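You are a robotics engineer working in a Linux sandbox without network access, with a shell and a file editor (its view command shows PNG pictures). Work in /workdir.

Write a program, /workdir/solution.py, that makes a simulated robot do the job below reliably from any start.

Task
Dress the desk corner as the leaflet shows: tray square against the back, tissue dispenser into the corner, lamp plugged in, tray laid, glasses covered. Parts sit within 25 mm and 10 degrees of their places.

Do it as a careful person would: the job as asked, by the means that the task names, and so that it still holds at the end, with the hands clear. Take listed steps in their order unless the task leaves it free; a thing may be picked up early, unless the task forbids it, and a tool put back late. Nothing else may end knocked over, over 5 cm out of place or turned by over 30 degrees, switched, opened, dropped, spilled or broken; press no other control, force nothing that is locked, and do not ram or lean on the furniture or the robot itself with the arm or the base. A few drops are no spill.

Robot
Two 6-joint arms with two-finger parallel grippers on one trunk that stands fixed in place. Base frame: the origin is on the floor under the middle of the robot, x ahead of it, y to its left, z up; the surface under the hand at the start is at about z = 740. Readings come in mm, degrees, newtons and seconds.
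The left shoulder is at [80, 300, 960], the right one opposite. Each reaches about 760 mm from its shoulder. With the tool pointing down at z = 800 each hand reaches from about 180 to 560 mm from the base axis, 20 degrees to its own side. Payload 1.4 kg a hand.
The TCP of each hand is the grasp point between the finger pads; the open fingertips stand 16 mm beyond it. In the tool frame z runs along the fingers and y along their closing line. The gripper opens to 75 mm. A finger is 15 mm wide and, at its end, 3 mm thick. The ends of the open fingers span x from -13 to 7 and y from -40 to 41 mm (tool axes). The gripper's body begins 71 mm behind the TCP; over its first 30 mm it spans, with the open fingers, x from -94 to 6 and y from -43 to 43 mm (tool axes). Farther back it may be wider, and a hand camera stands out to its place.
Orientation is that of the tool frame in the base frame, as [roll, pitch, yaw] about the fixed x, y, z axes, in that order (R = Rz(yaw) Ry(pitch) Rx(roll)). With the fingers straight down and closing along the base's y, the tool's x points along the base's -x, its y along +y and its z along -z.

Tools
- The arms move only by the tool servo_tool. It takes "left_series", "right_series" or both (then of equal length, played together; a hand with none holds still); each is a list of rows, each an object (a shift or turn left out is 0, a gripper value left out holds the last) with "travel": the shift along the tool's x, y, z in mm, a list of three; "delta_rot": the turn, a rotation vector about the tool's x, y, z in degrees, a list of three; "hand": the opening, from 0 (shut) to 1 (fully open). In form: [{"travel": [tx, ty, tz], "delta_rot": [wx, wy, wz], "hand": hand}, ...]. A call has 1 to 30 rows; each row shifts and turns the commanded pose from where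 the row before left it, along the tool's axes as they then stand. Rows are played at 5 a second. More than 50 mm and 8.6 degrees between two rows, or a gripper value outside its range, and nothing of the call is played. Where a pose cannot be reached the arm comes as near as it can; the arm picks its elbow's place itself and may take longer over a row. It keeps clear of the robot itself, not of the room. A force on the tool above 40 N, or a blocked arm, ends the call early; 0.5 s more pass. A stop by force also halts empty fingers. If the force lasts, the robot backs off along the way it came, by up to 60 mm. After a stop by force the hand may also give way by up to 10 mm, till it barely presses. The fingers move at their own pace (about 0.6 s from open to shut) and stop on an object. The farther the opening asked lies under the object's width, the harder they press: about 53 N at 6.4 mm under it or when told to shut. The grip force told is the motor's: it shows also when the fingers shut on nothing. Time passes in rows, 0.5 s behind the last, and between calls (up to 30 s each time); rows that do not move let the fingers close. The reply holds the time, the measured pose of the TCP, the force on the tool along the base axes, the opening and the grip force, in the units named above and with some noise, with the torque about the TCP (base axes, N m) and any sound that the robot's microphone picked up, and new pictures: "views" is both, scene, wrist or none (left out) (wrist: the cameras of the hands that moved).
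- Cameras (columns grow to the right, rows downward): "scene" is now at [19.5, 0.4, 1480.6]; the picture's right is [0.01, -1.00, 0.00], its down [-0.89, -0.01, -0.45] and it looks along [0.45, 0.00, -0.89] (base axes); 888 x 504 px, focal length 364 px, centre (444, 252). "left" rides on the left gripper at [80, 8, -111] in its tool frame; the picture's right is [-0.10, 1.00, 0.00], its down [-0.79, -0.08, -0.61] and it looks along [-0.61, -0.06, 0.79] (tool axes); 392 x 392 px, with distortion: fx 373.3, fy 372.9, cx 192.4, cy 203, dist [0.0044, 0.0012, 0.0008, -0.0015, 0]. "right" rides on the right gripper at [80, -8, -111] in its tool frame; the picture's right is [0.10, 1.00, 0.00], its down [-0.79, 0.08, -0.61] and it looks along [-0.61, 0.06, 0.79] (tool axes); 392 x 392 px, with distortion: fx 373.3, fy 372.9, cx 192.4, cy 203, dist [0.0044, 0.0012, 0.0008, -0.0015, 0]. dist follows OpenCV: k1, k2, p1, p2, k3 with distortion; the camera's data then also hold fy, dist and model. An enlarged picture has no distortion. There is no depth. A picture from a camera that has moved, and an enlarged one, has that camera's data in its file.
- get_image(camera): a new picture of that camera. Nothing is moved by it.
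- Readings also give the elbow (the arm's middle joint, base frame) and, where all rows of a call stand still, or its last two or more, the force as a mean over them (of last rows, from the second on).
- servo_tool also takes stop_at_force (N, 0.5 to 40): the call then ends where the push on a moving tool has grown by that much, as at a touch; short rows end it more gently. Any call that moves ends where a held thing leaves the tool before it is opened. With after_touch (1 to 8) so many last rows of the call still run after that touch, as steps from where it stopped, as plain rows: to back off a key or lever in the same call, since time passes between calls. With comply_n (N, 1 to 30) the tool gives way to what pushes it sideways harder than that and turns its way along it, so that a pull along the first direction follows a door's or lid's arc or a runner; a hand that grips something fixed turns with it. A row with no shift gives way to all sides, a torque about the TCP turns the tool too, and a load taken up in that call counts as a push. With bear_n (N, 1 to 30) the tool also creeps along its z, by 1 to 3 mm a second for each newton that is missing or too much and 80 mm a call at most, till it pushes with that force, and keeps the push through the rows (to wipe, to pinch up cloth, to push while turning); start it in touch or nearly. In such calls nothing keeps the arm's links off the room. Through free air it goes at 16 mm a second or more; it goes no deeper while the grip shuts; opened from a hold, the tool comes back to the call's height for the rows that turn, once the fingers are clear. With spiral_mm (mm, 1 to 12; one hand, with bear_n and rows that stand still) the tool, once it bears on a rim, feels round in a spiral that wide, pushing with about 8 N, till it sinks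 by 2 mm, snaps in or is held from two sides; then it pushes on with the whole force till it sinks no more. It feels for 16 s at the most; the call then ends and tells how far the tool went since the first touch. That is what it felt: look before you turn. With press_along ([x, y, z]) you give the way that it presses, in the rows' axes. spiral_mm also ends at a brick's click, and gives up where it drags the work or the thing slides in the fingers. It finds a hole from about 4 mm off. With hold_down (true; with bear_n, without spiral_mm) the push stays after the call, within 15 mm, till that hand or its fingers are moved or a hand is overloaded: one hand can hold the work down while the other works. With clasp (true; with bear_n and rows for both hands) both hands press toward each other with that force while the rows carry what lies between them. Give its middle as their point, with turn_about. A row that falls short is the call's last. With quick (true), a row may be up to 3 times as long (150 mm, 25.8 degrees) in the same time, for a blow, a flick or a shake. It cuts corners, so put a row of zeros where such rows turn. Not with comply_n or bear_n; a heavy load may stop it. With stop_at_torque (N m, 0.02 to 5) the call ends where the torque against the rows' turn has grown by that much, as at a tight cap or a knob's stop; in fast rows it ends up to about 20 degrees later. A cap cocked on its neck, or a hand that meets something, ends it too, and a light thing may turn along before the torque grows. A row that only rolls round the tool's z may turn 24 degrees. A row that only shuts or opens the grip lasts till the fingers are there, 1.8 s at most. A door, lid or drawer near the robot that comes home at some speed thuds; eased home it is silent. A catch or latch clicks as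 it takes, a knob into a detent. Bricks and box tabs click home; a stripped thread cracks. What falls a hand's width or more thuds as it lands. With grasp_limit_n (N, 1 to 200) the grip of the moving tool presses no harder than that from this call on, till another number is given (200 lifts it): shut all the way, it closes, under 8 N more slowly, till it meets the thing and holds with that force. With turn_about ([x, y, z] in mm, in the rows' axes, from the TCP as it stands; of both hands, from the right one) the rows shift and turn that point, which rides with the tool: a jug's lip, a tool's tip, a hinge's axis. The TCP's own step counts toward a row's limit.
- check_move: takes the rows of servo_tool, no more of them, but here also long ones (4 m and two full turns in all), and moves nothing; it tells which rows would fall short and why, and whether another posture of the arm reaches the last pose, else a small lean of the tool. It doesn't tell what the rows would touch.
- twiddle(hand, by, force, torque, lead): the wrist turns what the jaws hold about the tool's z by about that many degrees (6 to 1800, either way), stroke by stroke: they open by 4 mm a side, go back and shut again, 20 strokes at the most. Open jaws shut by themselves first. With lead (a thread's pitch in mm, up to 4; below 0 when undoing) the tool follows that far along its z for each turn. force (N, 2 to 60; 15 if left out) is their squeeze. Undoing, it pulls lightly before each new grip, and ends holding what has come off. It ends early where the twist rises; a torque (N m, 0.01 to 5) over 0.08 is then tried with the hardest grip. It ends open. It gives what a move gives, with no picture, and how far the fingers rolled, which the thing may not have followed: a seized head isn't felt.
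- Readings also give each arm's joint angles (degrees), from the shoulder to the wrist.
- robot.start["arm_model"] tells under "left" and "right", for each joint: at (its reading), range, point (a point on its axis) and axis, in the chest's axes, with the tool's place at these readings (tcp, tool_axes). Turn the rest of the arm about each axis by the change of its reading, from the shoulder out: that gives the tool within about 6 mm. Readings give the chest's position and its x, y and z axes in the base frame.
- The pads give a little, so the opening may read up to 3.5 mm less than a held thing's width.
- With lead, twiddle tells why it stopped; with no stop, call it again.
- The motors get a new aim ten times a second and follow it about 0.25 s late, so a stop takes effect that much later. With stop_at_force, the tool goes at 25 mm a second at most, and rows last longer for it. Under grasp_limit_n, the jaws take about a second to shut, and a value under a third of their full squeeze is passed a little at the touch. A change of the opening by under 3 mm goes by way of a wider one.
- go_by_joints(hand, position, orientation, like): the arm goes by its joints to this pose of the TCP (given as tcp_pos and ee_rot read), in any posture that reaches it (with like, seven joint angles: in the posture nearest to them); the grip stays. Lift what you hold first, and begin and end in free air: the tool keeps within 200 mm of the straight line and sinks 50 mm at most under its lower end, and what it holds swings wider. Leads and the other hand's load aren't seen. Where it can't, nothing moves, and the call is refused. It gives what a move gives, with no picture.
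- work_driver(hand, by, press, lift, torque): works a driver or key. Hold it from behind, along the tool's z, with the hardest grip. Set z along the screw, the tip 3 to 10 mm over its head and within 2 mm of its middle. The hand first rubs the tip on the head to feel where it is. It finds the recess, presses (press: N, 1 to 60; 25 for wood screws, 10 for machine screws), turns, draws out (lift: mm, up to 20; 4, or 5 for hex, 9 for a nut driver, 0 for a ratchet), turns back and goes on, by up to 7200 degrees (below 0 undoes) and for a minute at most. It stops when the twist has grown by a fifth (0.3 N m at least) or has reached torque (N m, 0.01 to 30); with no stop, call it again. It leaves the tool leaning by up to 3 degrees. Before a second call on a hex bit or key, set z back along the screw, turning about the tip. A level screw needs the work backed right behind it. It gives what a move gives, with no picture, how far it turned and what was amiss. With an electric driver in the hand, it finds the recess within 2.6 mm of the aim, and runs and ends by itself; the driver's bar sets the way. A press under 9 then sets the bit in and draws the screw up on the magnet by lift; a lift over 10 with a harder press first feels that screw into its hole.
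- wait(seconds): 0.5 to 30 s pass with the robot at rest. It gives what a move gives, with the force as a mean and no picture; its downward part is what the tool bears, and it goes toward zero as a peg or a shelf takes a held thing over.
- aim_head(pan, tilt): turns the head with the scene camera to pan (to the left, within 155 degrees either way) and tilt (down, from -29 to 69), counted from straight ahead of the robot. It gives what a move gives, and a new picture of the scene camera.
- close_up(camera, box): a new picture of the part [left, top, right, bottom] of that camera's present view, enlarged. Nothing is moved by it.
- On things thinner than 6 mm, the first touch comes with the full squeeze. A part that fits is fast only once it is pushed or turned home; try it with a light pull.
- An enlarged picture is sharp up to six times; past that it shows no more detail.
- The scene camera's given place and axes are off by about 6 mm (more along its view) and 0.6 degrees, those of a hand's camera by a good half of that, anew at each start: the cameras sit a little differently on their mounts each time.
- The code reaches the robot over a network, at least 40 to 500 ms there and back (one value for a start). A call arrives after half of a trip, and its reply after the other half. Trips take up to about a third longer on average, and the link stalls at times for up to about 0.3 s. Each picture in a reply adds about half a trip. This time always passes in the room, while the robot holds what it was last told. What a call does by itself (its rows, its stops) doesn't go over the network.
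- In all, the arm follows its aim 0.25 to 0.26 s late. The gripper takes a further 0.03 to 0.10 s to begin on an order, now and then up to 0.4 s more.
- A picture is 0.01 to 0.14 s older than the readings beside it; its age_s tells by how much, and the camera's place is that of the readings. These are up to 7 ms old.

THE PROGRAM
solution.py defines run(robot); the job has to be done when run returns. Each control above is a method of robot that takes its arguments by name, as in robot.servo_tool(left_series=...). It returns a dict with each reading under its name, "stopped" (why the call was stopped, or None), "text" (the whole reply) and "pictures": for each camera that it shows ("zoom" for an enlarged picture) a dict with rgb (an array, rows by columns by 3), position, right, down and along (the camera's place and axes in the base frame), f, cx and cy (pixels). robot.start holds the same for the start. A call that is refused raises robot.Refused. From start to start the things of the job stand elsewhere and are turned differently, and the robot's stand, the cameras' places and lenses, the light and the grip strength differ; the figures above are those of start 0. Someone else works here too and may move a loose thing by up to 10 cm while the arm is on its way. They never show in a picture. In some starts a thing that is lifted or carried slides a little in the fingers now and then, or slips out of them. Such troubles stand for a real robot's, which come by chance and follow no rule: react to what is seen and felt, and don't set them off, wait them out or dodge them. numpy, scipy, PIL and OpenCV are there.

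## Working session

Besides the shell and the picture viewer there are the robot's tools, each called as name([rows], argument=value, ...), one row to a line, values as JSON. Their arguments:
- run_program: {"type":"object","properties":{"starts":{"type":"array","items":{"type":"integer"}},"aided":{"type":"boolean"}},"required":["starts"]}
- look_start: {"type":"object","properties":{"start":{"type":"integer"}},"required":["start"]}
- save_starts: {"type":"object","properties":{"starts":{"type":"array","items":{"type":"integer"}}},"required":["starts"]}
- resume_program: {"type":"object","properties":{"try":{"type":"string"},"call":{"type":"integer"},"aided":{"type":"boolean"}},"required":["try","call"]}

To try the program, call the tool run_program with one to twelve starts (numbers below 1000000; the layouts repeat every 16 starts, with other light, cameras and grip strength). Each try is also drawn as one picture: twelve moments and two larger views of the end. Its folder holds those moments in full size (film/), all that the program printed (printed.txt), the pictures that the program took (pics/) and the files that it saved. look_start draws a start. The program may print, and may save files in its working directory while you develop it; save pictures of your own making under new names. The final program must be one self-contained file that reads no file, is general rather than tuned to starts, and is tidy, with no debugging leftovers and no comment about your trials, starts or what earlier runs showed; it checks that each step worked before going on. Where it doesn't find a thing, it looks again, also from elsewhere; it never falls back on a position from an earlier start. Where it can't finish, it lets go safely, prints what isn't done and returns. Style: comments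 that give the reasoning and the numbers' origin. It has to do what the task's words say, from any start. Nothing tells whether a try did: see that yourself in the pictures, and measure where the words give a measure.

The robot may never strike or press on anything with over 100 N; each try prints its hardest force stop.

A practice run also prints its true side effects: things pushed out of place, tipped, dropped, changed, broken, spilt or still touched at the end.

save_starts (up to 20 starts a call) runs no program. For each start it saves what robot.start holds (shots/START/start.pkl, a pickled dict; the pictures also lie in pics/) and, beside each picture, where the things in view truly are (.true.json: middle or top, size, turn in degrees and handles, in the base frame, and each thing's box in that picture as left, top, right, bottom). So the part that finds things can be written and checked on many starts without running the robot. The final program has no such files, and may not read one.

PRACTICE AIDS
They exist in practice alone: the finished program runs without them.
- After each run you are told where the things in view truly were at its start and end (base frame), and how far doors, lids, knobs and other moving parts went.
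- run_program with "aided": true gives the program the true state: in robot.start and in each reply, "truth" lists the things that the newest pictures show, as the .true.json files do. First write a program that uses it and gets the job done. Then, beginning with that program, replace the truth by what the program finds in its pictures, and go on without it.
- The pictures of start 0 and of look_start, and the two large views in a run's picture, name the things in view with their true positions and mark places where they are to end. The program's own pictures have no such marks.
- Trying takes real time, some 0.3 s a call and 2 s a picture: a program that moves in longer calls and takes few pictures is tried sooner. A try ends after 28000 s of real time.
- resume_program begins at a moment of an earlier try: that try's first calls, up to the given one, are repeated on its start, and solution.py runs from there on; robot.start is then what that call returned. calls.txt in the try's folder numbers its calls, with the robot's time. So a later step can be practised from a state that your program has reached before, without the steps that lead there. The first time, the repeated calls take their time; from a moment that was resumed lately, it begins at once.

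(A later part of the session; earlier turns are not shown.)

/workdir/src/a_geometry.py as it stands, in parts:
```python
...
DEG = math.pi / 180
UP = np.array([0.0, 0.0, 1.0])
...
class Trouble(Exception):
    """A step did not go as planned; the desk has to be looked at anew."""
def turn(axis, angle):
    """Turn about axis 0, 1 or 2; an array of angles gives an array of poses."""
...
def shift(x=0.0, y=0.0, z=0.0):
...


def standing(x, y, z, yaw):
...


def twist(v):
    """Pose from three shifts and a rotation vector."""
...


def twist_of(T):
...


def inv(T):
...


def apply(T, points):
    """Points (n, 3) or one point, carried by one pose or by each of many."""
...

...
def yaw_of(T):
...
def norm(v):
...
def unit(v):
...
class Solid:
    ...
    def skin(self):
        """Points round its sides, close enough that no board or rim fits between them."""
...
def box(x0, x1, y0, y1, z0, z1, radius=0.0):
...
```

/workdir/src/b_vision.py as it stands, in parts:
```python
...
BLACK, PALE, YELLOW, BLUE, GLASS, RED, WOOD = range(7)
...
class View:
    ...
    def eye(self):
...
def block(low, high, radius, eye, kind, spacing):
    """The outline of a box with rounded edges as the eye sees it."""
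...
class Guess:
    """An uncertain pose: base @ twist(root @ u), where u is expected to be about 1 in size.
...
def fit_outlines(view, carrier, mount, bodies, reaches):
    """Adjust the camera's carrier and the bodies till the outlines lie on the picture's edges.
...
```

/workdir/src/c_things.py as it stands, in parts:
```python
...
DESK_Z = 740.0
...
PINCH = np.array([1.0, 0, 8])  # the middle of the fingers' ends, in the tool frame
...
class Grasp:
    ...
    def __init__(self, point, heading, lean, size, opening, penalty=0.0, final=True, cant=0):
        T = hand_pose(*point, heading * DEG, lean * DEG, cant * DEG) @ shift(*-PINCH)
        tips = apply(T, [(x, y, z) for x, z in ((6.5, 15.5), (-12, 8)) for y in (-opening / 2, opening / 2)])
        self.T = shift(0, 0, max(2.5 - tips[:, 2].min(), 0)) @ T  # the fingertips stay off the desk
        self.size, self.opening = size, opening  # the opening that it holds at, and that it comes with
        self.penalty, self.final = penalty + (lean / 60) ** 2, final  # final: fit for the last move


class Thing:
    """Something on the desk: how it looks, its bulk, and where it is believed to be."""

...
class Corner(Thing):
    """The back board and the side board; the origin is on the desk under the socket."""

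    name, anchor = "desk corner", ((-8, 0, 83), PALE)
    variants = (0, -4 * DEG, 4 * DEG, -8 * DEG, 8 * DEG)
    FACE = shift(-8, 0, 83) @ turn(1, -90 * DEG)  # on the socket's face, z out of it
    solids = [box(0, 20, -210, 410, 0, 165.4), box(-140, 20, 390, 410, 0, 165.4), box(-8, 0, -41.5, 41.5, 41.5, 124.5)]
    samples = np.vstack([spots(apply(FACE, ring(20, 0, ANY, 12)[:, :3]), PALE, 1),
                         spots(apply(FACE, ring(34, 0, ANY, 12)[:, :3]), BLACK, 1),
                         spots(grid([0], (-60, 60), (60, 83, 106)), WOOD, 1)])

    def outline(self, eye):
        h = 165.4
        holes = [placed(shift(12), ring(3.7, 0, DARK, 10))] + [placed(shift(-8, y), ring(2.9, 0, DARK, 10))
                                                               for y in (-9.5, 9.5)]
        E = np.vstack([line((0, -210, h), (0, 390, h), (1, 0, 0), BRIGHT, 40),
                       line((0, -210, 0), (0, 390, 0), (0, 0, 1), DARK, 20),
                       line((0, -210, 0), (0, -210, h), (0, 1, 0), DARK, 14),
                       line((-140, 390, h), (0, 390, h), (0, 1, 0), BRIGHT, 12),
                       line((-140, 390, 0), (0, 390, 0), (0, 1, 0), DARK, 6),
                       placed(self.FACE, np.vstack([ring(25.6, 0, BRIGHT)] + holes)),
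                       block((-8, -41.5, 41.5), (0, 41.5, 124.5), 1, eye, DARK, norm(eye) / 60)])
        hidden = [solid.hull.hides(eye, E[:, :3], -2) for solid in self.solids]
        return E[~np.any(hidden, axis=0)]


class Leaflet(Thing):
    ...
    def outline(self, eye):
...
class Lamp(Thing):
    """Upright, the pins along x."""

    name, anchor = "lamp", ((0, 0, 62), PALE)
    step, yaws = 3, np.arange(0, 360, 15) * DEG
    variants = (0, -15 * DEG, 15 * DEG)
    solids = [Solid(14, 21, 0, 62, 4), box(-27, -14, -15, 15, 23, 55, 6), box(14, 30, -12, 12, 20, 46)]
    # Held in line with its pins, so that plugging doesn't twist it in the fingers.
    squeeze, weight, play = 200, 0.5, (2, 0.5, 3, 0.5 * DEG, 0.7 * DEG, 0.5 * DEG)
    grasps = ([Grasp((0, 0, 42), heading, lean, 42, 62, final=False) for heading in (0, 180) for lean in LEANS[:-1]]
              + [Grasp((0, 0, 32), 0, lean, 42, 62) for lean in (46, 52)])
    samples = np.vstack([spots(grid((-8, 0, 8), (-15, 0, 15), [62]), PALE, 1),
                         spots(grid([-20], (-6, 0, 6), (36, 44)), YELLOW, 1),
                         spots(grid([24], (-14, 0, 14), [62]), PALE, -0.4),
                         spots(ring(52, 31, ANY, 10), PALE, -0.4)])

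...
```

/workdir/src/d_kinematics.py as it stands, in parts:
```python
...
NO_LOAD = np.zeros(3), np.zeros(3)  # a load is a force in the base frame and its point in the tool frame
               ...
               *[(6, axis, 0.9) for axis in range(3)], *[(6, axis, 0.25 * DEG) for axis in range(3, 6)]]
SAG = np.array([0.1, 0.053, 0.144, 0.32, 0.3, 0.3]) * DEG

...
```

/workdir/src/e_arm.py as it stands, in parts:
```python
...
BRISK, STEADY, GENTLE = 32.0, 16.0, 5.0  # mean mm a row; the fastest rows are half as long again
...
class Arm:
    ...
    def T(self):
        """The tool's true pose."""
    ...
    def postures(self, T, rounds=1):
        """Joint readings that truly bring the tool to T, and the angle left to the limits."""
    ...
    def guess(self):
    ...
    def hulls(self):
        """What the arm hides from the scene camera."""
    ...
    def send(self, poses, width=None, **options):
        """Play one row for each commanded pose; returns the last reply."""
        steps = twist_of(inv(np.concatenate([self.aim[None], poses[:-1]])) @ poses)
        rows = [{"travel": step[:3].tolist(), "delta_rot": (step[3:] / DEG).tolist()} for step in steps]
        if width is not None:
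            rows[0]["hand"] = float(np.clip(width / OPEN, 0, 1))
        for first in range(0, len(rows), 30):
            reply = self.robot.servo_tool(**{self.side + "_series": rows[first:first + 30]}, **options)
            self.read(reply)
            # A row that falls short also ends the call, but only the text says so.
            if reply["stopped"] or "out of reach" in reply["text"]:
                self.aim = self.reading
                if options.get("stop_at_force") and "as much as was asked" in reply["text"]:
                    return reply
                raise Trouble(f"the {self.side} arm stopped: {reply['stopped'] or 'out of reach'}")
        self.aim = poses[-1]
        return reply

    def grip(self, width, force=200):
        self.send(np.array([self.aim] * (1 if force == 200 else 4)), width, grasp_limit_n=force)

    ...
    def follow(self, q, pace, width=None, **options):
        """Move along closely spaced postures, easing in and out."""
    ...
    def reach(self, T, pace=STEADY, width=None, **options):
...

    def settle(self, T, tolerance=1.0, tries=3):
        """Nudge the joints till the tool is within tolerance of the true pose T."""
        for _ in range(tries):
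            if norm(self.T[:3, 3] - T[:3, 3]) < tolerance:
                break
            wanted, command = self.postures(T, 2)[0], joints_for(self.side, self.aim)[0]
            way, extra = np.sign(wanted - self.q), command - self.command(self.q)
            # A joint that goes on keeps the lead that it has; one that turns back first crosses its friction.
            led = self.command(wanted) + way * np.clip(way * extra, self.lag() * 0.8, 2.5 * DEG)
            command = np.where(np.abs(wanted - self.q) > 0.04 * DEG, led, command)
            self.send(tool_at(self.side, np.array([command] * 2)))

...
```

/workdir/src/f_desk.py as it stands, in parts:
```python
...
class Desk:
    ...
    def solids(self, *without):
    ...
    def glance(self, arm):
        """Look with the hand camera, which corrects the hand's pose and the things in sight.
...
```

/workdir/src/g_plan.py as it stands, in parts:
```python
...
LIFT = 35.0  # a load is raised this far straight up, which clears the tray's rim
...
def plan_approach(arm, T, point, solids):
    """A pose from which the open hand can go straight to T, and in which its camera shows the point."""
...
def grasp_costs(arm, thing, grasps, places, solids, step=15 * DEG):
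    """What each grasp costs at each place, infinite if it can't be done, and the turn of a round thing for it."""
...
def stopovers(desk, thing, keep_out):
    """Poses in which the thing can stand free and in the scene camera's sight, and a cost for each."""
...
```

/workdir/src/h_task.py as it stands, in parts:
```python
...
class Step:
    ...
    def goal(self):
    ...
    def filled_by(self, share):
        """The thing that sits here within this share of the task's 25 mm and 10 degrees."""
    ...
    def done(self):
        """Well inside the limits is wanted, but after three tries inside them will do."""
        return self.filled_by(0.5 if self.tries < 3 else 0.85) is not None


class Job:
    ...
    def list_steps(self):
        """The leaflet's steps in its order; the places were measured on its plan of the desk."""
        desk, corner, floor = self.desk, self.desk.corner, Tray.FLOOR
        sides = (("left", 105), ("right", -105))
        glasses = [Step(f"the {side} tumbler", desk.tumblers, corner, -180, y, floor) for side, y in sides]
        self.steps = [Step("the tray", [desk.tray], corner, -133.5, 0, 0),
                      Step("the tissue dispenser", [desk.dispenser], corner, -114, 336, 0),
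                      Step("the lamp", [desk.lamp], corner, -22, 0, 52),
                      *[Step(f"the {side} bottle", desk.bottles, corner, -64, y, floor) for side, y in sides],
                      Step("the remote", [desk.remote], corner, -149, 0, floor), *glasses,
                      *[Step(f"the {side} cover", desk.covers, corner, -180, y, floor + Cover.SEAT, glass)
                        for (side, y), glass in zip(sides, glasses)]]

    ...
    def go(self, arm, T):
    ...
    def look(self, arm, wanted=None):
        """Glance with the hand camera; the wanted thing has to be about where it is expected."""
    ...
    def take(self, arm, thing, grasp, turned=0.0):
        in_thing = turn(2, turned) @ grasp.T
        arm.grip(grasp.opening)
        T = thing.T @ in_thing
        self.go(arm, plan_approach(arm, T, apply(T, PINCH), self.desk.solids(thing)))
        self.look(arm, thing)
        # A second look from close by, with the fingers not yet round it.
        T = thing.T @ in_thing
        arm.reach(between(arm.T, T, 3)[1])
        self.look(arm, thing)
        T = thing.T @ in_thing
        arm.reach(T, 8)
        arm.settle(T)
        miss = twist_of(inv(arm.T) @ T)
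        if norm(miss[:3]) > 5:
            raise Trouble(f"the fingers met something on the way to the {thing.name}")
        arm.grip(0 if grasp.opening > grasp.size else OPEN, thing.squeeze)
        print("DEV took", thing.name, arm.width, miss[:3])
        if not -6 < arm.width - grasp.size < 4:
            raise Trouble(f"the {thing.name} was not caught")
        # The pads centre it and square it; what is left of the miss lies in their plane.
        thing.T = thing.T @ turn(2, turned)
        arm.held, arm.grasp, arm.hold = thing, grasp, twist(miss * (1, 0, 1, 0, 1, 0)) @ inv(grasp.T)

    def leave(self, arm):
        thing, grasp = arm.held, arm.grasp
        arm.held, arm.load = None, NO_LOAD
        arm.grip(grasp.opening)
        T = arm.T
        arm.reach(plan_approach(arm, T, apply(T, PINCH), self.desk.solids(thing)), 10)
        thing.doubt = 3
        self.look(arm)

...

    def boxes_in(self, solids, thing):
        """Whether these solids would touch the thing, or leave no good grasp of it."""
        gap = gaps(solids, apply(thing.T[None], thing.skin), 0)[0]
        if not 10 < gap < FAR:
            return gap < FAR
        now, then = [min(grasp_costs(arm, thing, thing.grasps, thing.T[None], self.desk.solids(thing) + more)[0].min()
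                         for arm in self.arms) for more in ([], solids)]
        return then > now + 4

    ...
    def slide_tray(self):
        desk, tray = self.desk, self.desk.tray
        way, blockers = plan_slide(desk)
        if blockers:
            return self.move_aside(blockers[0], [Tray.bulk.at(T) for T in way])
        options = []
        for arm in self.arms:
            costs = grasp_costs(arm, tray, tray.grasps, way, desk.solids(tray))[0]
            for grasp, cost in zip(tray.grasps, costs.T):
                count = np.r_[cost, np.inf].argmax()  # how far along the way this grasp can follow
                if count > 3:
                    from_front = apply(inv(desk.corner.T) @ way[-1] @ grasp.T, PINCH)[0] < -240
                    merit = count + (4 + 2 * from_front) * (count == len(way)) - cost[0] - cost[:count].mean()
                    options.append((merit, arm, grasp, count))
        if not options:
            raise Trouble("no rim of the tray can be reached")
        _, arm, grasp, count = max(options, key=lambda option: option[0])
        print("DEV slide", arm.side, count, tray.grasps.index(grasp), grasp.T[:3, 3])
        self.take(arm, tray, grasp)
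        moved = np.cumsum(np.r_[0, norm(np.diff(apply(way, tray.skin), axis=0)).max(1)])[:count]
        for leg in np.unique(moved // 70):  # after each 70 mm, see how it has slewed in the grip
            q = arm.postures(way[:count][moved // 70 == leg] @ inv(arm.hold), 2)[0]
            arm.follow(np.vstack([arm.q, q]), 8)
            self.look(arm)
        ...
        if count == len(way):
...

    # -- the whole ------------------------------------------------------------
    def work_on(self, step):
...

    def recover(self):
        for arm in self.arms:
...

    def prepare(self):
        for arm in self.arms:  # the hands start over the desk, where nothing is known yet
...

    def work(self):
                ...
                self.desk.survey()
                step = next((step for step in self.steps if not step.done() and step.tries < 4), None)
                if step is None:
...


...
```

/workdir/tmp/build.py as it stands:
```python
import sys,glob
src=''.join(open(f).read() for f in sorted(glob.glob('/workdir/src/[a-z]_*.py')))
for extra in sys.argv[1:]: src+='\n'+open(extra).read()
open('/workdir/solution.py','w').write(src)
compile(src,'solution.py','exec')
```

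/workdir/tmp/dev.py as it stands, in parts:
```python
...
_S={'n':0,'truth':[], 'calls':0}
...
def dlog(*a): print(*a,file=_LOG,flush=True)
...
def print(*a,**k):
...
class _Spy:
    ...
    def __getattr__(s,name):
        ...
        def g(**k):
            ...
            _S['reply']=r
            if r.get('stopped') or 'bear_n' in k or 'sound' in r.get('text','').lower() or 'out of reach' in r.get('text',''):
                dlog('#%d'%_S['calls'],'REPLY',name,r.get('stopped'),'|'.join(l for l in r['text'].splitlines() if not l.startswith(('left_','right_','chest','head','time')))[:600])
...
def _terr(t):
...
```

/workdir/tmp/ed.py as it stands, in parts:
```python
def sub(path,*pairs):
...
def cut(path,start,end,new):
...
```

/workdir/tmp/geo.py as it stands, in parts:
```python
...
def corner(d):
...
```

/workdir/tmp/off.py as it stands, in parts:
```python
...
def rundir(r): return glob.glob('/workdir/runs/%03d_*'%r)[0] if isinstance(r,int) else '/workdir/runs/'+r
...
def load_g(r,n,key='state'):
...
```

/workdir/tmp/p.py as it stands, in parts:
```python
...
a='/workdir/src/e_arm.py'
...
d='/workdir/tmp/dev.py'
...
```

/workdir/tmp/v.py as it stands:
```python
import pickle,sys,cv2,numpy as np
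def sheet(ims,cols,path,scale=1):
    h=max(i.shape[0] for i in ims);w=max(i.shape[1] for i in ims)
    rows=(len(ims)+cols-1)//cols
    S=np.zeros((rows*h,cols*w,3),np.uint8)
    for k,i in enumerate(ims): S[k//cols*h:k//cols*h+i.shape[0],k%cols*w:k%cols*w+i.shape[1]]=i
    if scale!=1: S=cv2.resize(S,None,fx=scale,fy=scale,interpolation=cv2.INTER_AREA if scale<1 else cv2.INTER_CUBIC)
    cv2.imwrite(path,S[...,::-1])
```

resume_program(try="016_start3", call=127, aided=true)

```text
start 3: the program ran to its end; ended at 305 s after 40 calls; force stops 0; side effects: hk glow is still touched; picture: runs/020_start3/film.png
truly, at the start (base frame, mm): guest tray middle [391.0, -9.0, 749.0], turned -95.0 degrees; tissue dispenser middle [359.0, 296.0, 769.0], turned -31.0 degrees; mini water bottle middle [421.0, -245.0, 808.0], turned -174.0 degrees; small tumbler middle [377.0, -492.0, 781.0], turned 132.0 degrees; glass cover middle [281.0, -263.0, 748.0], turned 105.0 degrees; mini water bottle middle [504.0, -350.0, 808.0], turned -107.0 degrees; small tumbler middle [384.0, -408.0, 781.0], turned -176.0 degrees; glass cover middle [291.0, -394.0, 748.0], turned -94.0 degrees; television handset middle [419.0, 492.0, 749.0], turned -49.0 degrees; plug-in lamp middle [279.0, 452.0, 771.0], turned -105.0 degrees
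truly, at the end (base frame, mm): guest tray middle [425.0, -17.0, 749.0], turned -91.0 degrees; tissue dispenser middle [446.0, 319.0, 769.0], turned 0.0 degrees; mini water bottle middle [421.0, -245.0, 808.0], turned -174.0 degrees; small tumbler middle [377.0, -492.0, 781.0], turned 132.0 degrees; glass cover middle [281.0, -263.0, 748.0], turned 105.0 degrees; mini water bottle middle [504.0, -350.0, 808.0], turned -107.0 degrees; small tumbler middle [384.0, -408.0, 781.0], turned -176.0 degrees; glass cover middle [291.0, -394.0, 748.0], turned -94.0 degrees; television handset middle [419.0, 492.0, 749.0], turned -49.0 degrees; plug-in lamp middle [538.0, -10.0, 825.0], turned -90.0 degrees; leaflet middle [730.0, -414.0, 873.0], turned -75.0 degrees
```

```bash
cd /workdir; cat runs/020_start3/dev.txt | cut -c1-170 | grep -v ' g0[12]'
```

```text
#2 g001 l [270. 455. 813.] d [ 0.4  1.2 -0.4] [-0.1  0.  -0.1] n129 sh0.92 u1.3 *lam:-0.4/1.0/1.0(-0,-2,-0,0d tilt90) tis:0.7/1.0/0.4(2,-2,0,-0d) rem:0.4/0.9/0.8(-0,-2,1,
#5 g002 l [470. -13. 828.] d [ 1.  -2.1  1.1] [0.1 0.2 0.2] n31 sh0.74 u2.3 *lam:-0.2/1.0/1.0(-1,-2,2,1d tilt89) des:1.0/0.6/0.2X
#7 g003 l [502. -11. 827.] d [-0.2 -0.2  1.9] [ 0.  -0.1  0.1] n56 sh0.93 u2.1 *lam:-0.2/1.0/1.0(-0,-2,0,-0d tilt90) des:1.0/0.9/0.2 tra:0.3/1.0/0.1(2,-2,-0,1d)
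#7 far F [-1.3, 1.0, 1.3] rot [ 0.2  0.3 -0. ] tip [-13.9   1.5  -3. ] (-0,-2,0,-0d tilt90)
#8 a F [-6.6, 6.6, 1.1] rot [ 0.1  0.2 -0.1] tip [-4.7  0.7 -1.4] (0,-1,1,-0d tilt90)
#9 g004 l [511. -12. 828.] d [ 0.5 -0.3  0.4] [ 0.  -0.1  0. ] n61 sh0.89 u1.0 *lam:-0.1/1.0/1.0(-0,-2,-0,-0d tilt90) des:1.0/0.8/0.2 tra:0.3/1.0/0.1(1,-2,-0,1d)
#12 b F [-1.2, -0.5, -1.4] rot [-0.1 -0.1  0. ] tip [-3.1  0.4  0.8] (-0,-2,-0,0d tilt90)
#13 g005 l [513. -12. 830.] d [ 0.3 -0.1 -0. ] [ 0. -0.  0.] n63 sh0.89 u1.2 *lam:-0.3/1.0/1.0(-1,-2,-0,-0d tilt90) des:0.8/0.9/0.2 tra:0.7/1.0/0.1(0,-2,-0,1d)
#13 c F [-0.7, 0.2, -1.1] rot [-0.2  0.1 -0.1] tip [-3.3  0.2  0.5] (-1,-2,-0,-0d tilt90)
#14 d F [-2.2, 2.1, 0.5] rot [-0.1  0.   0.1] tip [-1.3  0.7 -0. ] (-1,-1,0,0d tilt90)
#15 touch F [-3.2, 1.5, 0.0] rot [-0.1 -0.4  0. ] tip [1.1 0.6 1. ] (-1,-2,-1,0d tilt91)
#16 g006 l [517. -12. 831.] d [-0.3 -0.1 -0. ] [ 0.  -0.1 -0. ] n66 sh0.89 u1.2 *lam:-0.3/1.0/1.0(-1,-2,-1,0d tilt91) des:0.9/0.9/0.3 tra:0.8/1.0/0.1(-1,-2,-1,1d)
#16  seen F [-4.0, 1.7, -0.4] rot [-0.1 -0.3  0. ] tip [1.2 0.4 1.3] (-1,-2,-1,0d tilt91)
#17 again F [-4.9, 1.7, -1.2] rot [ 0.  -0.3 -0. ] tip [1.5 0.4 1.2] (-1,-2,-1,-0d tilt91)
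#19 settle F [-4.3, -0.4, 2.0] rot [ 0.  -0.1  0.3] tip [2.2 0.6 0.9] (-1,-2,-1,0d tilt91)
#20 g007 l [518. -12. 830.] d [ 0.3 -0.2  0.2] [ 0.  -0.1 -0. ] n65 sh0.83 u1.1 *lam:-0.4/1.0/1.0(-1,-2,-2,0d tilt91) des:0.6/0.8/0.3 tra:0.9/1.0/0.1(-2,-2,-1,1d)
#20  seen F [-4.4, 0.0, 1.7] rot [ 0.  -0.1  0.3] tip [2.2 0.4 0.5] (-1,-2,-2,0d tilt91)
#21 4 F [-6.8, 1.7, 0.9] rot [0.4 0.  0.2] tip [3.1 1.1 0.6] (-1,-1,-1,0d tilt91)
#22 g008 l [519. -11. 830.] d [ 0.3 -0.3  0.3] [ 0.  0. -0.] n66 sh1.00 u1.7 *lam:-0.4/1.0/1.0(-1,-1,-2,0d tilt91) des:0.8/1.0/0.3 tra:0.9/1.0/0.1(-3,-2,-1,1d)
#22  seen F [-6.6, 1.2, 0.1] rot [0.4 0.1 0.2] tip [3.2 0.8 0.1] (-1,-1,-2,0d tilt91)
#23 6 F [-6.1, 0.1, -1.0] rot [ 0.1 -0.2  0.2] tip [ 5.4  1.  -0.3] (-2,-1,-2,0d tilt91)
#24 g009 l [522. -11. 829.] d [-0.3 -0.2  0.1] [ 0.  -0.1 -0. ] n69 sh1.00 u1.3 *lam:-0.5/1.0/1.0(-2,-1,-2,0d tilt91) des:0.4/1.0/0.3 tra:1.0/1.0/0.1(-3,-2,-1,0d)
#24  seen F [-5.4, -0.9, -0.3] rot [ 0.1 -0.2  0.2] tip [ 5.7  0.8 -0.1] (-2,-1,-2,0d tilt91)
#25 8 F [-9.3, 1.2, 0.3] rot [ 0.2 -0.1 -0.1] tip [ 7.1  1.2 -0.5] (-1,-1,-2,-0d tilt91)
#26  seen F [-9.5, 1.0, -0.5] rot [ 0.2 -0.1 -0.1] tip [ 7.2  0.9 -0.3] (-1,-1,-2,-0d tilt91)
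#27 10 F [-12.2, 0.8, -1.0] rot [ 0.2 -0.  -0.1] tip [ 7.8  0.9 -1. ] (-1,-1,-3,-0d tilt91)
#28  seen F [-11.7, 1.0, 0.0] rot [ 0.2 -0.  -0.1] tip [ 8.1  0.8 -0.6] (-1,-1,-3,-0d tilt91)
#29 12 F [-14.6, 1.6, 0.7] rot [ 0.3 -0.  -0. ] tip [ 8.3  1.4 -1. ] (-2,-1,-3,-0d tilt91)
#30  seen F [-14.7, 1.2, 0.1] rot [ 0.2  0.  -0. ] tip [ 8.6  1.1 -0.7] (-2,-1,-3,-0d tilt91)
#31 14 F [-15.5, 1.2, 0.9] rot [0.3 0.  0. ] tip [ 9.1  1.6 -1.1] (-1,-1,-3,-0d tilt91)
#32  seen F [-15.1, 0.8, -0.1] rot [0.2 0.  0. ] tip [ 9.1  1.3 -0.8] (-1,-1,-3,0d tilt91)
#33 16 F [-17.2, 1.9, -0.6] rot [0.3 0.2 0.1] tip [ 9.6  1.7 -0.9] (-2,-0,-3,0d tilt91)
#34  seen F [-17.0, 1.6, 0.1] rot [0.3 0.3 0.2] tip [ 9.8  1.4 -0.6] (-1,-1,-2,0d tilt91)
#35 18 F [-17.7, 0.8, -0.3] rot [ 0.2 -0.2 -0. ] tip [12.7  1.6 -0.9] (-2,-0,-3,-0d tilt91)
#36  seen F [-16.3, -0.8, -0.3] rot [ 0.2 -0.2 -0. ] tip [12.7  1.2 -0.5] (-2,-1,-3,-0d tilt91)
#37 20 F [-21.8, 1.5, 0.3] rot [ 0.3  0.  -0. ] tip [13.1  2.2 -0.9] (-1,0,-3,-0d tilt91)
#38  seen F [-22.6, 1.5, 0.6] rot [ 0.3  0.  -0. ] tip [13.1  1.7 -0.6] (-1,-0,-3,-0d tilt91)
#39 relaxed F [0.4, -0.6, 0.4] rot [-0.1 -0.2 -0.4] tip [13.  -3.1  1.8] (-1,-5,-0,-0d tilt91)
#40  seen F [0.7, -2.5, 1.6] rot [-0.  -0.1 -0.4] tip [12.3 -3.4  0.3] (-2,-5,-2,-0d tilt91)
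```

```bash
cd /workdir/tmp
grep -n -i -E "click|sound|thud" ../runs/020_start3/dev.txt | head; python3 - <<'EOF'
import pickle,glob
for f in sorted(glob.glob('/workdir/runs/020_start3/g*.pkl'))[-1:]:
    G=pickle.load(open(f,'rb')); print(G['reply']['text']); print(G['reply'].keys())
EOF
cat > s1.py <<'EOF'
from off import *
np.set_printoptions(precision=1)
H=[];B=[]
def sock(eye,c):
    E=c.outline(eye); return E[(np.abs(E[:,1])<45)&(E[:,2]>30)&(E[:,2]<130)]
def board(eye,c):
    E=c.outline(eye); return E[~((np.abs(E[:,1])<45)&(E[:,2]>30)&(E[:,2]<130))]
for f in sorted(glob.glob(rundir(16)+'/g*.pkl')):
    n=int(f[-7:-4]); d,a,G=load_g(16,n)
    if a.held: continue
    v,S=d.glance(a); c=d.corner
    if c not in S or S[c].visible<.6: continue
    things=[t for t in S if S[t].stays and t is not c]
    hand=a.guess(); hand.root=hand.root*2
    gs=Guess(c.T,[4,4,4,0,0,0],lambda e:sock(e,c),d.hulls(c)); gb=Guess(c.T,[.3,.3,.3,0,0,0],lambda e:board(e,c),d.hulls(c))
    fit_outlines(v,hand,a.mount,[gs,gb]+[t.guess(t.T,.7,d.hulls(t)) for t in things],(6,4,3,2.5))
    I=inv(gs.covariance[:3,:3])-np.eye(3); H.append(I); B.append(inv(gs.covariance[:3,:3])@gs.u[:3]*4)
    print(n,(v.eye-c.T[:3,3]).round(),gs.u[:3]*4,gs.seen,round(gs.share,2),gb.seen)
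print(np.linalg.solve(sum(H),sum(B)))
EOF
python3 s1.py
```

```text
time_s: 305.1
left_tcp_pos: [529.1, -13.8, 838.1]
left_ee_rot: [-175.8, 54.1, -176.1]
left_wrist_force: [0.7, -2.5, 1.6]
left_mean force: [0.57, -1.94, 1.14]
left_wrist_torque: [0.11, 0.11, 0.08]
left_grip_width: 41.0
left_grasp_force: 60.0
left_joint angles: [40.7, 44.0, 0.0, 90.4, -1.4, 120.9, 28.7]
left_elbow: [214.0, 168.1, 1150.2]
right_tcp_pos: [-56.9, -501.5, 1057.2]
right_ee_rot: [179.8, 15.1, 59.9]
right_wrist_force: [0.7, 0.1, -0.6]
right_mean force: [-0.46, -0.01, -0.37]
right_wrist_torque: [0.0, -0.04, 0.01]
right_grip_width: 35.6
right_grasp_force: 0.0
right_joint angles: [-120.3, -10.1, 0.0, 95.2, 79.8, 89.7, -0.2]
right_elbow: [72.9, -276.9, 1220.0]
left joints allow a turn about the tool's z of: [150.0, -90.0]
chest position: [-0.1, 0.1, 960.1]
chest axes: [[1.0, 0.0, 0.0], [0.0, 1.0, 0.0], [0.0, 0.0, 1.0]]
head pan, tilt: [0.1, 60.1]
dict_keys(['stopped', 'text', 'time_s', 'left_tcp_pos', 'left_ee_rot', 'left_wrist_force', 'left_mean force', 'left_wrist_torque', 'left_grip_width', 'left_grasp_force', 'left_joint angles', 'left_elbow', 'right_tcp_pos', 'right_ee_rot', 'right_wrist_force', 'right_mean force', 'right_wrist_torque', 'right_grip_width', 'right_grasp_force', 'right_joint angles', 'right_elbow', "left joints allow a turn about the tool's z of", 'chest position', 'chest axes', 'head pan, tilt'])
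7 [-262.  -98.  344.] [ 2.7  0.9 -1.8] 80 1.0 34
33 [-433.   50.  348.] [ 2.1 -0.7  0.3] 106 0.99 17
40 [-276. -110.   96.] [1.1 0.5 0.4] 77 0.97 13
44 [-436.   49.  349.] [ 0.9 -0.2  0.1] 106 0.99 17
52 [-273. -115.   97.] [1.5 0.7 0.5] 79 0.97 13
80 [-252. -118.  239.] [ 2.   1.9 -0.9] 69 0.99 19
114 [-288. -145.  290.] [ 3.   1.6 -2.1] 96 0.99 0
[1.  0.5 0.2]
```

```bash
cd /workdir; cat > tmp/p.py <<'EOF'
import sys; sys.path.insert(0,'/workdir/tmp')
from ed import *
k='/workdir/src/d_kinematics.py'
sub(k,'SAG = np.array([0.1, 0.053,','SAG = np.array([0.053, 0.053,')
c='/workdir/src/c_things.py'
sub(c,'"desk corner", ((-8, 0, 83), PALE)','"desk corner", ((-9.5, 0, 84.5), PALE)','FACE = shift(-8, 0, 83)','FACE = shift(-9.5, 0, 84.5)',
'''box(-140, 20, 390, 410, 0, 165.4), box(-8, 0, -41.5, 41.5, 41.5, 124.5)]''','''box(-140, 20, 390, 410, 0, 165.4), box(-9.5, 0, -41.5, 41.5, 43, 126)]''',
'block((-8, -41.5, 41.5), (0, 41.5, 124.5), 1,','block((-9.5, -41.5, 43), (0, 41.5, 126), 1,',
'''    # Held in line with its pins''','''    PINS, TIPS = 16.0, np.array([30.0, 0, 30])  # the pins' length, and the point amid their tips
    # Held in line with its pins''')
a='/workdir/src/e_arm.py'
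cut(a,'''            # A row that falls short also''','    def grip(','''            self.aim = poses[first:first + 30][-1]
            # A row that falls short also ends the call, but only the text says so.
            if reply["stopped"] or "out of reach" in reply["text"]:
                self.aim = self.reading
                raise Trouble(f"the {self.side} arm stopped: {reply['stopped'] or 'out of reach'}")
            if self.held and not self.grasp.fits(self.width):
                raise Trouble(f"the {self.held.name} slipped out of the fingers")
        return reply

''')
sub(c,'''  # final: fit for the last move
''','''  # final: fit for the last move

    def fits(self, width):
        return -6 < width - self.size < 4  # the pads give by up to 3.5 mm
''')
sub(a,'''    def settle(self''','''    def carry(self, place, pace=GENTLE, push=None, point=None):
        """Move the load straight to this pose; it bears its weight, or pushes with a force at a point of it.

        The joints are so soft that a command beyond a surface would skid along it.  So the command
        stays at the surface, and each joint is led by just the angle that yields the force.
        """
        force = self.held.weight * UP if push is None else push
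        self.load = -force, apply(self.hold, self.held.skin.mean(0) if point is None else point)
        self.reach(place @ inv(self.hold), pace)

    def relax(self):
        T, self.load = self.T, NO_LOAD
        self.reach(T)

    def settle(self''')
h='/workdir/src/h_task.py'
sub(h,'corner, -22, 0, 52)','corner, -23.5, 0, 53.5)','self.filled_by(0.5 if self.tries < 3 else 0.85)','self.filled_by(0.4 if self.tries < 3 else 0.85)',
'if not -6 < arm.width - grasp.size < 4:','if not grasp.fits(arm.width):')
cut(h,'    def leave(self','    def boxes_in','''    def leave(self, arm, T):
        """Let go of the load, which rests in the pose T, and draw back."""
        thing, grasp = arm.held, arm.grasp
        arm.relax()
        arm.held, thing.T, thing.doubt = None, T, 3
        arm.grip(grasp.opening)
        arm.reach(plan_approach(arm, arm.T, apply(arm.T, PINCH), self.desk.solids(thing)), 10)
        self.look(arm)

    def stand(self, arm, height):
        self.leave(arm, standing(*arm.held.T[:2, 3], height, yaw_of(arm.held.T)))

    def lower(self, arm, place, height):
        """From this height over the place, bring the load down till it rests there."""
        above = shift(0, 0, height) @ place
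        arm.carry(above)
        arm.settle(above @ inv(arm.hold))
        arm.carry(place, 3)
        arm.carry(place, push=-1.5 * UP)
        print("DEV put", arm.held.name, twist_of(inv(place) @ arm.held.T) * (1, 1, 1, 57, 57, 57))
        return arm.held.T[2, 3] - place[2, 3] < 5

    def set_down(self, arm, place):
        self.go(arm, shift(0, 0, LIFT) @ place @ inv(arm.hold))
        self.look(arm)
        if not self.lower(arm, place, 7):
            raise Trouble(f"something lies under the {arm.held.name}")

    def transfer(self, move, step=None):
        arm, thing, desk = move.arm, move.thing, self.desk
        print("DEV move", arm.side, thing.name, round(move.cost, 1), move.place[:3, 3], move.final, thing.grasps.index(move.grasp))
        self.take(arm, thing, move.grasp, move.take_turn)
        arm.carry(shift(0, 0, LIFT) @ thing.T, 8)
        self.look(arm)
        if move.final and thing is desk.lamp:
            return self.plug_in(arm, step.goal())
        if move.final and step.on:
            return self.cover(arm, move.place, step)
        if move.final and thing is desk.dispenser:
            # It comes down clear of both boards and is then slid against them.
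            into_corner = desk.corner.T[:3, :3] @ (1, 1, 0)
            self.set_down(arm, shift(*-14 * into_corner) @ move.place)
            arm.carry(move.place, 3, 0.7 * into_corner)
            arm.carry(move.place, push=2.5 * into_corner - UP)
        else:
            self.set_down(arm, move.place)
        self.stand(arm, move.place[2, 3])

    def plug_in(self, arm, home):
        """Line the pins up by sight, let them find their holes under a light push, then press them home."""
        def at(depth):
            return home @ shift(depth - Lamp.PINS)

        def press(force, depth):
            arm.carry(at(depth), 1.5, force * home[:3, 0] + Lamp.weight * UP, Lamp.TIPS)
            return depth_now()

        def depth_now():
            print("DEV tips", apply(inv(at(0)) @ arm.held.T, Lamp.TIPS) - Lamp.TIPS, norm(arm.load[0]).round(1), _terr(arm.held))
            return apply(inv(at(0)) @ arm.held.T, Lamp.TIPS)[0] - Lamp.TIPS[0]

        self.go(arm, at(-45) @ inv(arm.hold))
        self.look(arm)
        for _ in range(3):
            for gap in (14, 5):
                arm.carry(at(-gap))
                self.look(arm)
            arm.settle(at(-3) @ inv(arm.hold), 0.5)
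            self.look(arm)
            press(0, 0)
            depth = press(5, press(2.5, 0))
            if depth < 3.5:
                # The tips bear on the face.  A spiral, wider upward where the sight is less sure, finds the holes.
                t = np.linspace(0, 1, 60)
                offsets = shift(0, 4 * t * np.sin(7 * math.pi * t), 6 * t * np.cos(7 * math.pi * t))
                arm.follow(arm.postures(at(press(3, depth)) @ offsets @ inv(arm.hold), 2)[0], 2)
                depth = press(5, depth_now())
            if depth >= 3.5:
                break
        else:
            raise Trouble("the lamp's pins did not find their holes")
        for force in (9, 13, 16, 19, 22, 25):  # the contacts give way at about 18 N
            before, depth = depth, press(force, min(depth + 1, Lamp.PINS))
            if force > 20 and depth > Lamp.PINS - 2.5 and depth < before + 1:
                break
        press(0, depth)
        if press(-3, depth) < Lamp.PINS - 4:
            raise Trouble("the lamp does not hold in the socket")
        self.leave(arm, home)

    def cover(self, arm, place, step):
        """The cover has 2.5 mm of play on the glass, so it is lined up by sight from just above."""
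        def seat():
            return shift(*(step.goal() - place)[:3, 3]) @ place

        self.go(arm, shift(0, 0, 50) @ seat() @ inv(arm.hold))
        self.look(arm)
        for _ in range(3):
            arm.carry(shift(0, 0, 24) @ seat())
            self.look(arm)
            arm.settle(shift(0, 0, 22) @ seat() @ inv(arm.hold))
            self.look(arm)
            if self.lower(arm, seat(), 20):
                return self.stand(arm, place[2, 3])
        raise Trouble("the cover does not go over the glass")

''')
cut(h,'        for leg in np.unique(moved','    # -- the whole','''        for leg in np.unique(moved // 50):  # after each 50 mm, see how it has slewed in the grip
            place = way[:count][moved // 50 == leg][-1]
            arm.carry(place, 8, 1.5 * unit((place - tray.T)[:3, 3]), np.zeros(3))  # 1.5 N: its drag on the desk
            arm.settle(place @ inv(arm.hold), 3, 2)
            self.look(arm)
            print("DEV tray", twist_of(inv(place) @ tray.T) * (1, 1, 1, 57, 57, 57))
        if count == len(way):
            arm.carry(way[-1], push=5 * desk.corner.T[:3, 0] - UP, point=np.zeros(3))
            print("DEV tray", twist_of(inv(place) @ tray.T) * (1, 1, 1, 57, 57, 57))
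        self.stand(arm, DESK_Z)

''')
cut(h,'    def recover(self','    def prepare','''    def put_away(self, arm):
        """Stand the load at the nearest free place that the grasp allows."""
        thing = arm.held
        if thing is self.desk.lamp:  # its pins may be in the socket
            arm.carry(shift(*-30 * thing.T[:3, 0]) @ thing.T)
        if thing.lifted:
            arm.carry(shift(0, 0, 20) @ thing.T)
            places, costs = stopovers(self.desk, thing, [])
            more, turns = grasp_costs(arm, thing, [arm.grasp], places, self.desk.solids(thing), 30 * DEG)
            k = (costs + more[:, 0]).argmin()
            self.set_down(arm, places[k] @ turn(2, turns[k, 0]))
        self.stand(arm, places[k, 2, 3] if thing.lifted else DESK_Z)

    def recover(self):
        """Empty the hands and draw them back from whatever they were at."""
        for arm in self.arms:
            if arm.held and arm.grasp.fits(arm.width):
                self.put_away(arm)
            elif np.abs(arm.q - arm.parked).max() > 5 * DEG:
                if arm.held:
                    arm.held.T, arm.held = None, None
                arm.relax()
                if arm.grasp:
                    arm.grip(arm.grasp.opening)
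                arm.reach(plan_approach(arm, arm.T, apply(arm.T, PINCH), self.desk.solids()), 10)

''')
sub(h,'''        in_thing = turn(2, turned) @ grasp.T
''','''        in_thing, arm.grasp = turn(2, turned) @ grasp.T, grasp
''','arm.held, arm.grasp, arm.hold = thing, grasp, twist(','arm.held, arm.hold = thing, twist(','step.tries < 4','step.tries < 6')
d='/workdir/tmp/dev.py'
cut(d,"            if r.get('stopped') or 'bear_n'","            return r","""            odd=[l for l in r.get('text','').splitlines() if not l.startswith(('left_','right_','chest','head','time','taken','left joints allow','right joints allow','truth'))]
            if (odd and name!='close_up') or r.get('stopped'): dlog('#%d'%_S['calls'],'REPLY',name,'|'.join(odd)[:300])
""")
EOF
python3 tmp/p.py; python3 tmp/build.py tmp/dev.py
```

```text
(no output)
```

run_program(starts=[3,0], aided=true)

```text
start 3: the program ran to its end; ended at 327 s after 159 calls; force stops 1, the hardest at 40 N; side effects: hk glow is still touched; picture: runs/021_start3/film.png
truly, at the start (base frame, mm): guest tray middle [391.0, -9.0, 749.0], turned -95.0 degrees; tissue dispenser middle [359.0, 296.0, 769.0], turned -31.0 degrees; mini water bottle middle [421.0, -245.0, 808.0], turned -174.0 degrees; small tumbler middle [377.0, -492.0, 781.0], turned 132.0 degrees; glass cover middle [281.0, -263.0, 748.0], turned 105.0 degrees; mini water bottle middle [504.0, -350.0, 808.0], turned -107.0 degrees; small tumbler middle [384.0, -408.0, 781.0], turned -176.0 degrees; glass cover middle [291.0, -394.0, 748.0], turned -94.0 degrees; television handset middle [419.0, 492.0, 749.0], turned -49.0 degrees; plug-in lamp middle [279.0, 452.0, 771.0], turned -105.0 degrees
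truly, at the end (base frame, mm): guest tray middle [426.0, -12.0, 749.0], turned -90.0 degrees; tissue dispenser middle [446.0, 321.0, 769.0], turned 0.0 degrees; mini water bottle middle [421.0, -245.0, 808.0], turned -174.0 degrees; small tumbler middle [377.0, -492.0, 781.0], turned 132.0 degrees; glass cover middle [281.0, -263.0, 748.0], turned 105.0 degrees; mini water bottle middle [504.0, -350.0, 808.0], turned -107.0 degrees; small tumbler middle [384.0, -408.0, 781.0], turned -176.0 degrees; glass cover middle [291.0, -394.0, 748.0], turned -94.0 degrees; television handset middle [419.0, 492.0, 749.0], turned -49.0 degrees; plug-in lamp middle [537.0, -10.0, 824.0], turned -91.0 degrees
the left arm stopped: stopped in row 11 (left hand): the arm was blocked; the commanded pose is now the measured one
     ~~~~^^^^^^^^^^^^^
  File "solution.py", line 1829, in run
    job.work()
    ~~~~~~~~^^
  File "solution.py", line 1823, in work
    self.recover()
    ~~~~~~~~~~~~^^
  File "solution.py", line 1790, in recover
    self.put_away(arm)
    ~~~~~~~~~~~~~^^^^^
  File "solution.py", line 1783, in put_away
    self.set_down(arm, places[k] @ turn(2, turns[k, 0]))
    ~~~~~~~~~~~~~^^^^^^^^^^^^^^^^^^^^^^^^^^^^^^^^^^^^^^^
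  File "solution.py", line 1622, in set_down
    self.go(arm, shift(0, 0, LIFT) @ place @ inv(arm.hold))
    ~~~~~~~^^^^^^^^^^^^^^^^^^^^^^^^^^^^^^^^^^^^^^^^^^^^^^^^
  File "solution.py", line 1509, in go
    arm.follow(plan_route(arm, T, self.desk.solids(arm.held)), STEADY if arm.held else BRISK)
    ~~~~~~~~~~^^^^^^^^^^^^^^^^^^^^^^^^^^^^^^^^^^^^^^^^^^^^^^^^^^^^^^^^^^^^^^^^^^^^^^^^^^^^^^^
  File "solution.py", line 1000, in follow
    return self.send(tool_at(self.side, np.vstack([commands, commands[-1]])), width, **options)
           ~~~~~~~~~^^^^^^^^^^^^^^^^^^^^^^^^^^^^^^^^^^^^^^^^^^^^^^^^^^^^^^^^^^^^^^^^^^^^^^^^^^^
  File "solution.py", line 1886, in _send
    try: return _snd(self,poses,*a,**k)
                ~~~~^^^^^^^^^^^^^^^^^^^
  File "solution.py", line 966, in send
    raise Trouble(f"the {self.side} arm stopped: {reply['stopped'] or 'out of reach'}")
<run_path>.Trouble: the left arm stopped: stopped in row 9 (left hand): the force on the tool passed its limit at 40 N (the readings are from after the stop); the commanded pose is now the measured one

calls 159 cpu 19

start 0: the program ran to its end; ended at 995 s after 460 calls; force stops 0; side effects: none; picture: runs/021_start0/film.png
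truly, at the start (base frame, mm): guest tray middle [341.0, -30.0, 749.0], turned -98.0 degrees; tissue dispenser middle [357.0, 266.0, 769.0], turned -20.0 degrees; mini water bottle middle [403.0, -491.0, 808.0], turned 53.0 degrees; small tumbler middle [394.0, -308.0, 781.0], turned 101.0 degrees; glass cover middle [225.0, -278.0, 748.0], turned 73.0 degrees; mini water bottle middle [516.0, -370.0, 808.0], turned 84.0 degrees; small tumbler middle [257.0, -481.0, 781.0], turned -46.0 degrees; glass cover middle [234.0, -375.0, 748.0], turned 99.0 degrees; television handset middle [337.0, 576.0, 749.0], turned 86.0 degrees; plug-in lamp middle [289.0, 449.0, 771.0], turned -121.0 degrees; leaflet middle [683.0, -339.0, 873.0], turned -82.0 degrees
truly, at the end (base frame, mm): guest tray middle [376.0, -2.0, 749.0], turned -90.0 degrees; tissue dispenser middle [395.0, 324.0, 769.0], turned 0.0 degrees; mini water bottle middle [449.0, -121.0, 812.0], turned 76.0 degrees; small tumbler middle [330.0, 90.0, 785.0], turned 156.0 degrees; glass cover middle [329.0, -117.0, 820.0], turned 169.0 degrees; mini water bottle middle [447.0, 93.0, 812.0], turned 121.0 degrees; small tumbler middle [329.0, -115.0, 785.0], turned 48.0 degrees; glass cover middle [330.0, 89.0, 820.0], turned -64.0 degrees; television handset middle [362.0, -14.0, 753.0], turned -90.0 degrees; plug-in lamp middle [488.0, -10.0, 825.0], turned -90.0 degrees
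the cover is not where it was
Not done: []
calls 460 cpu 49
```

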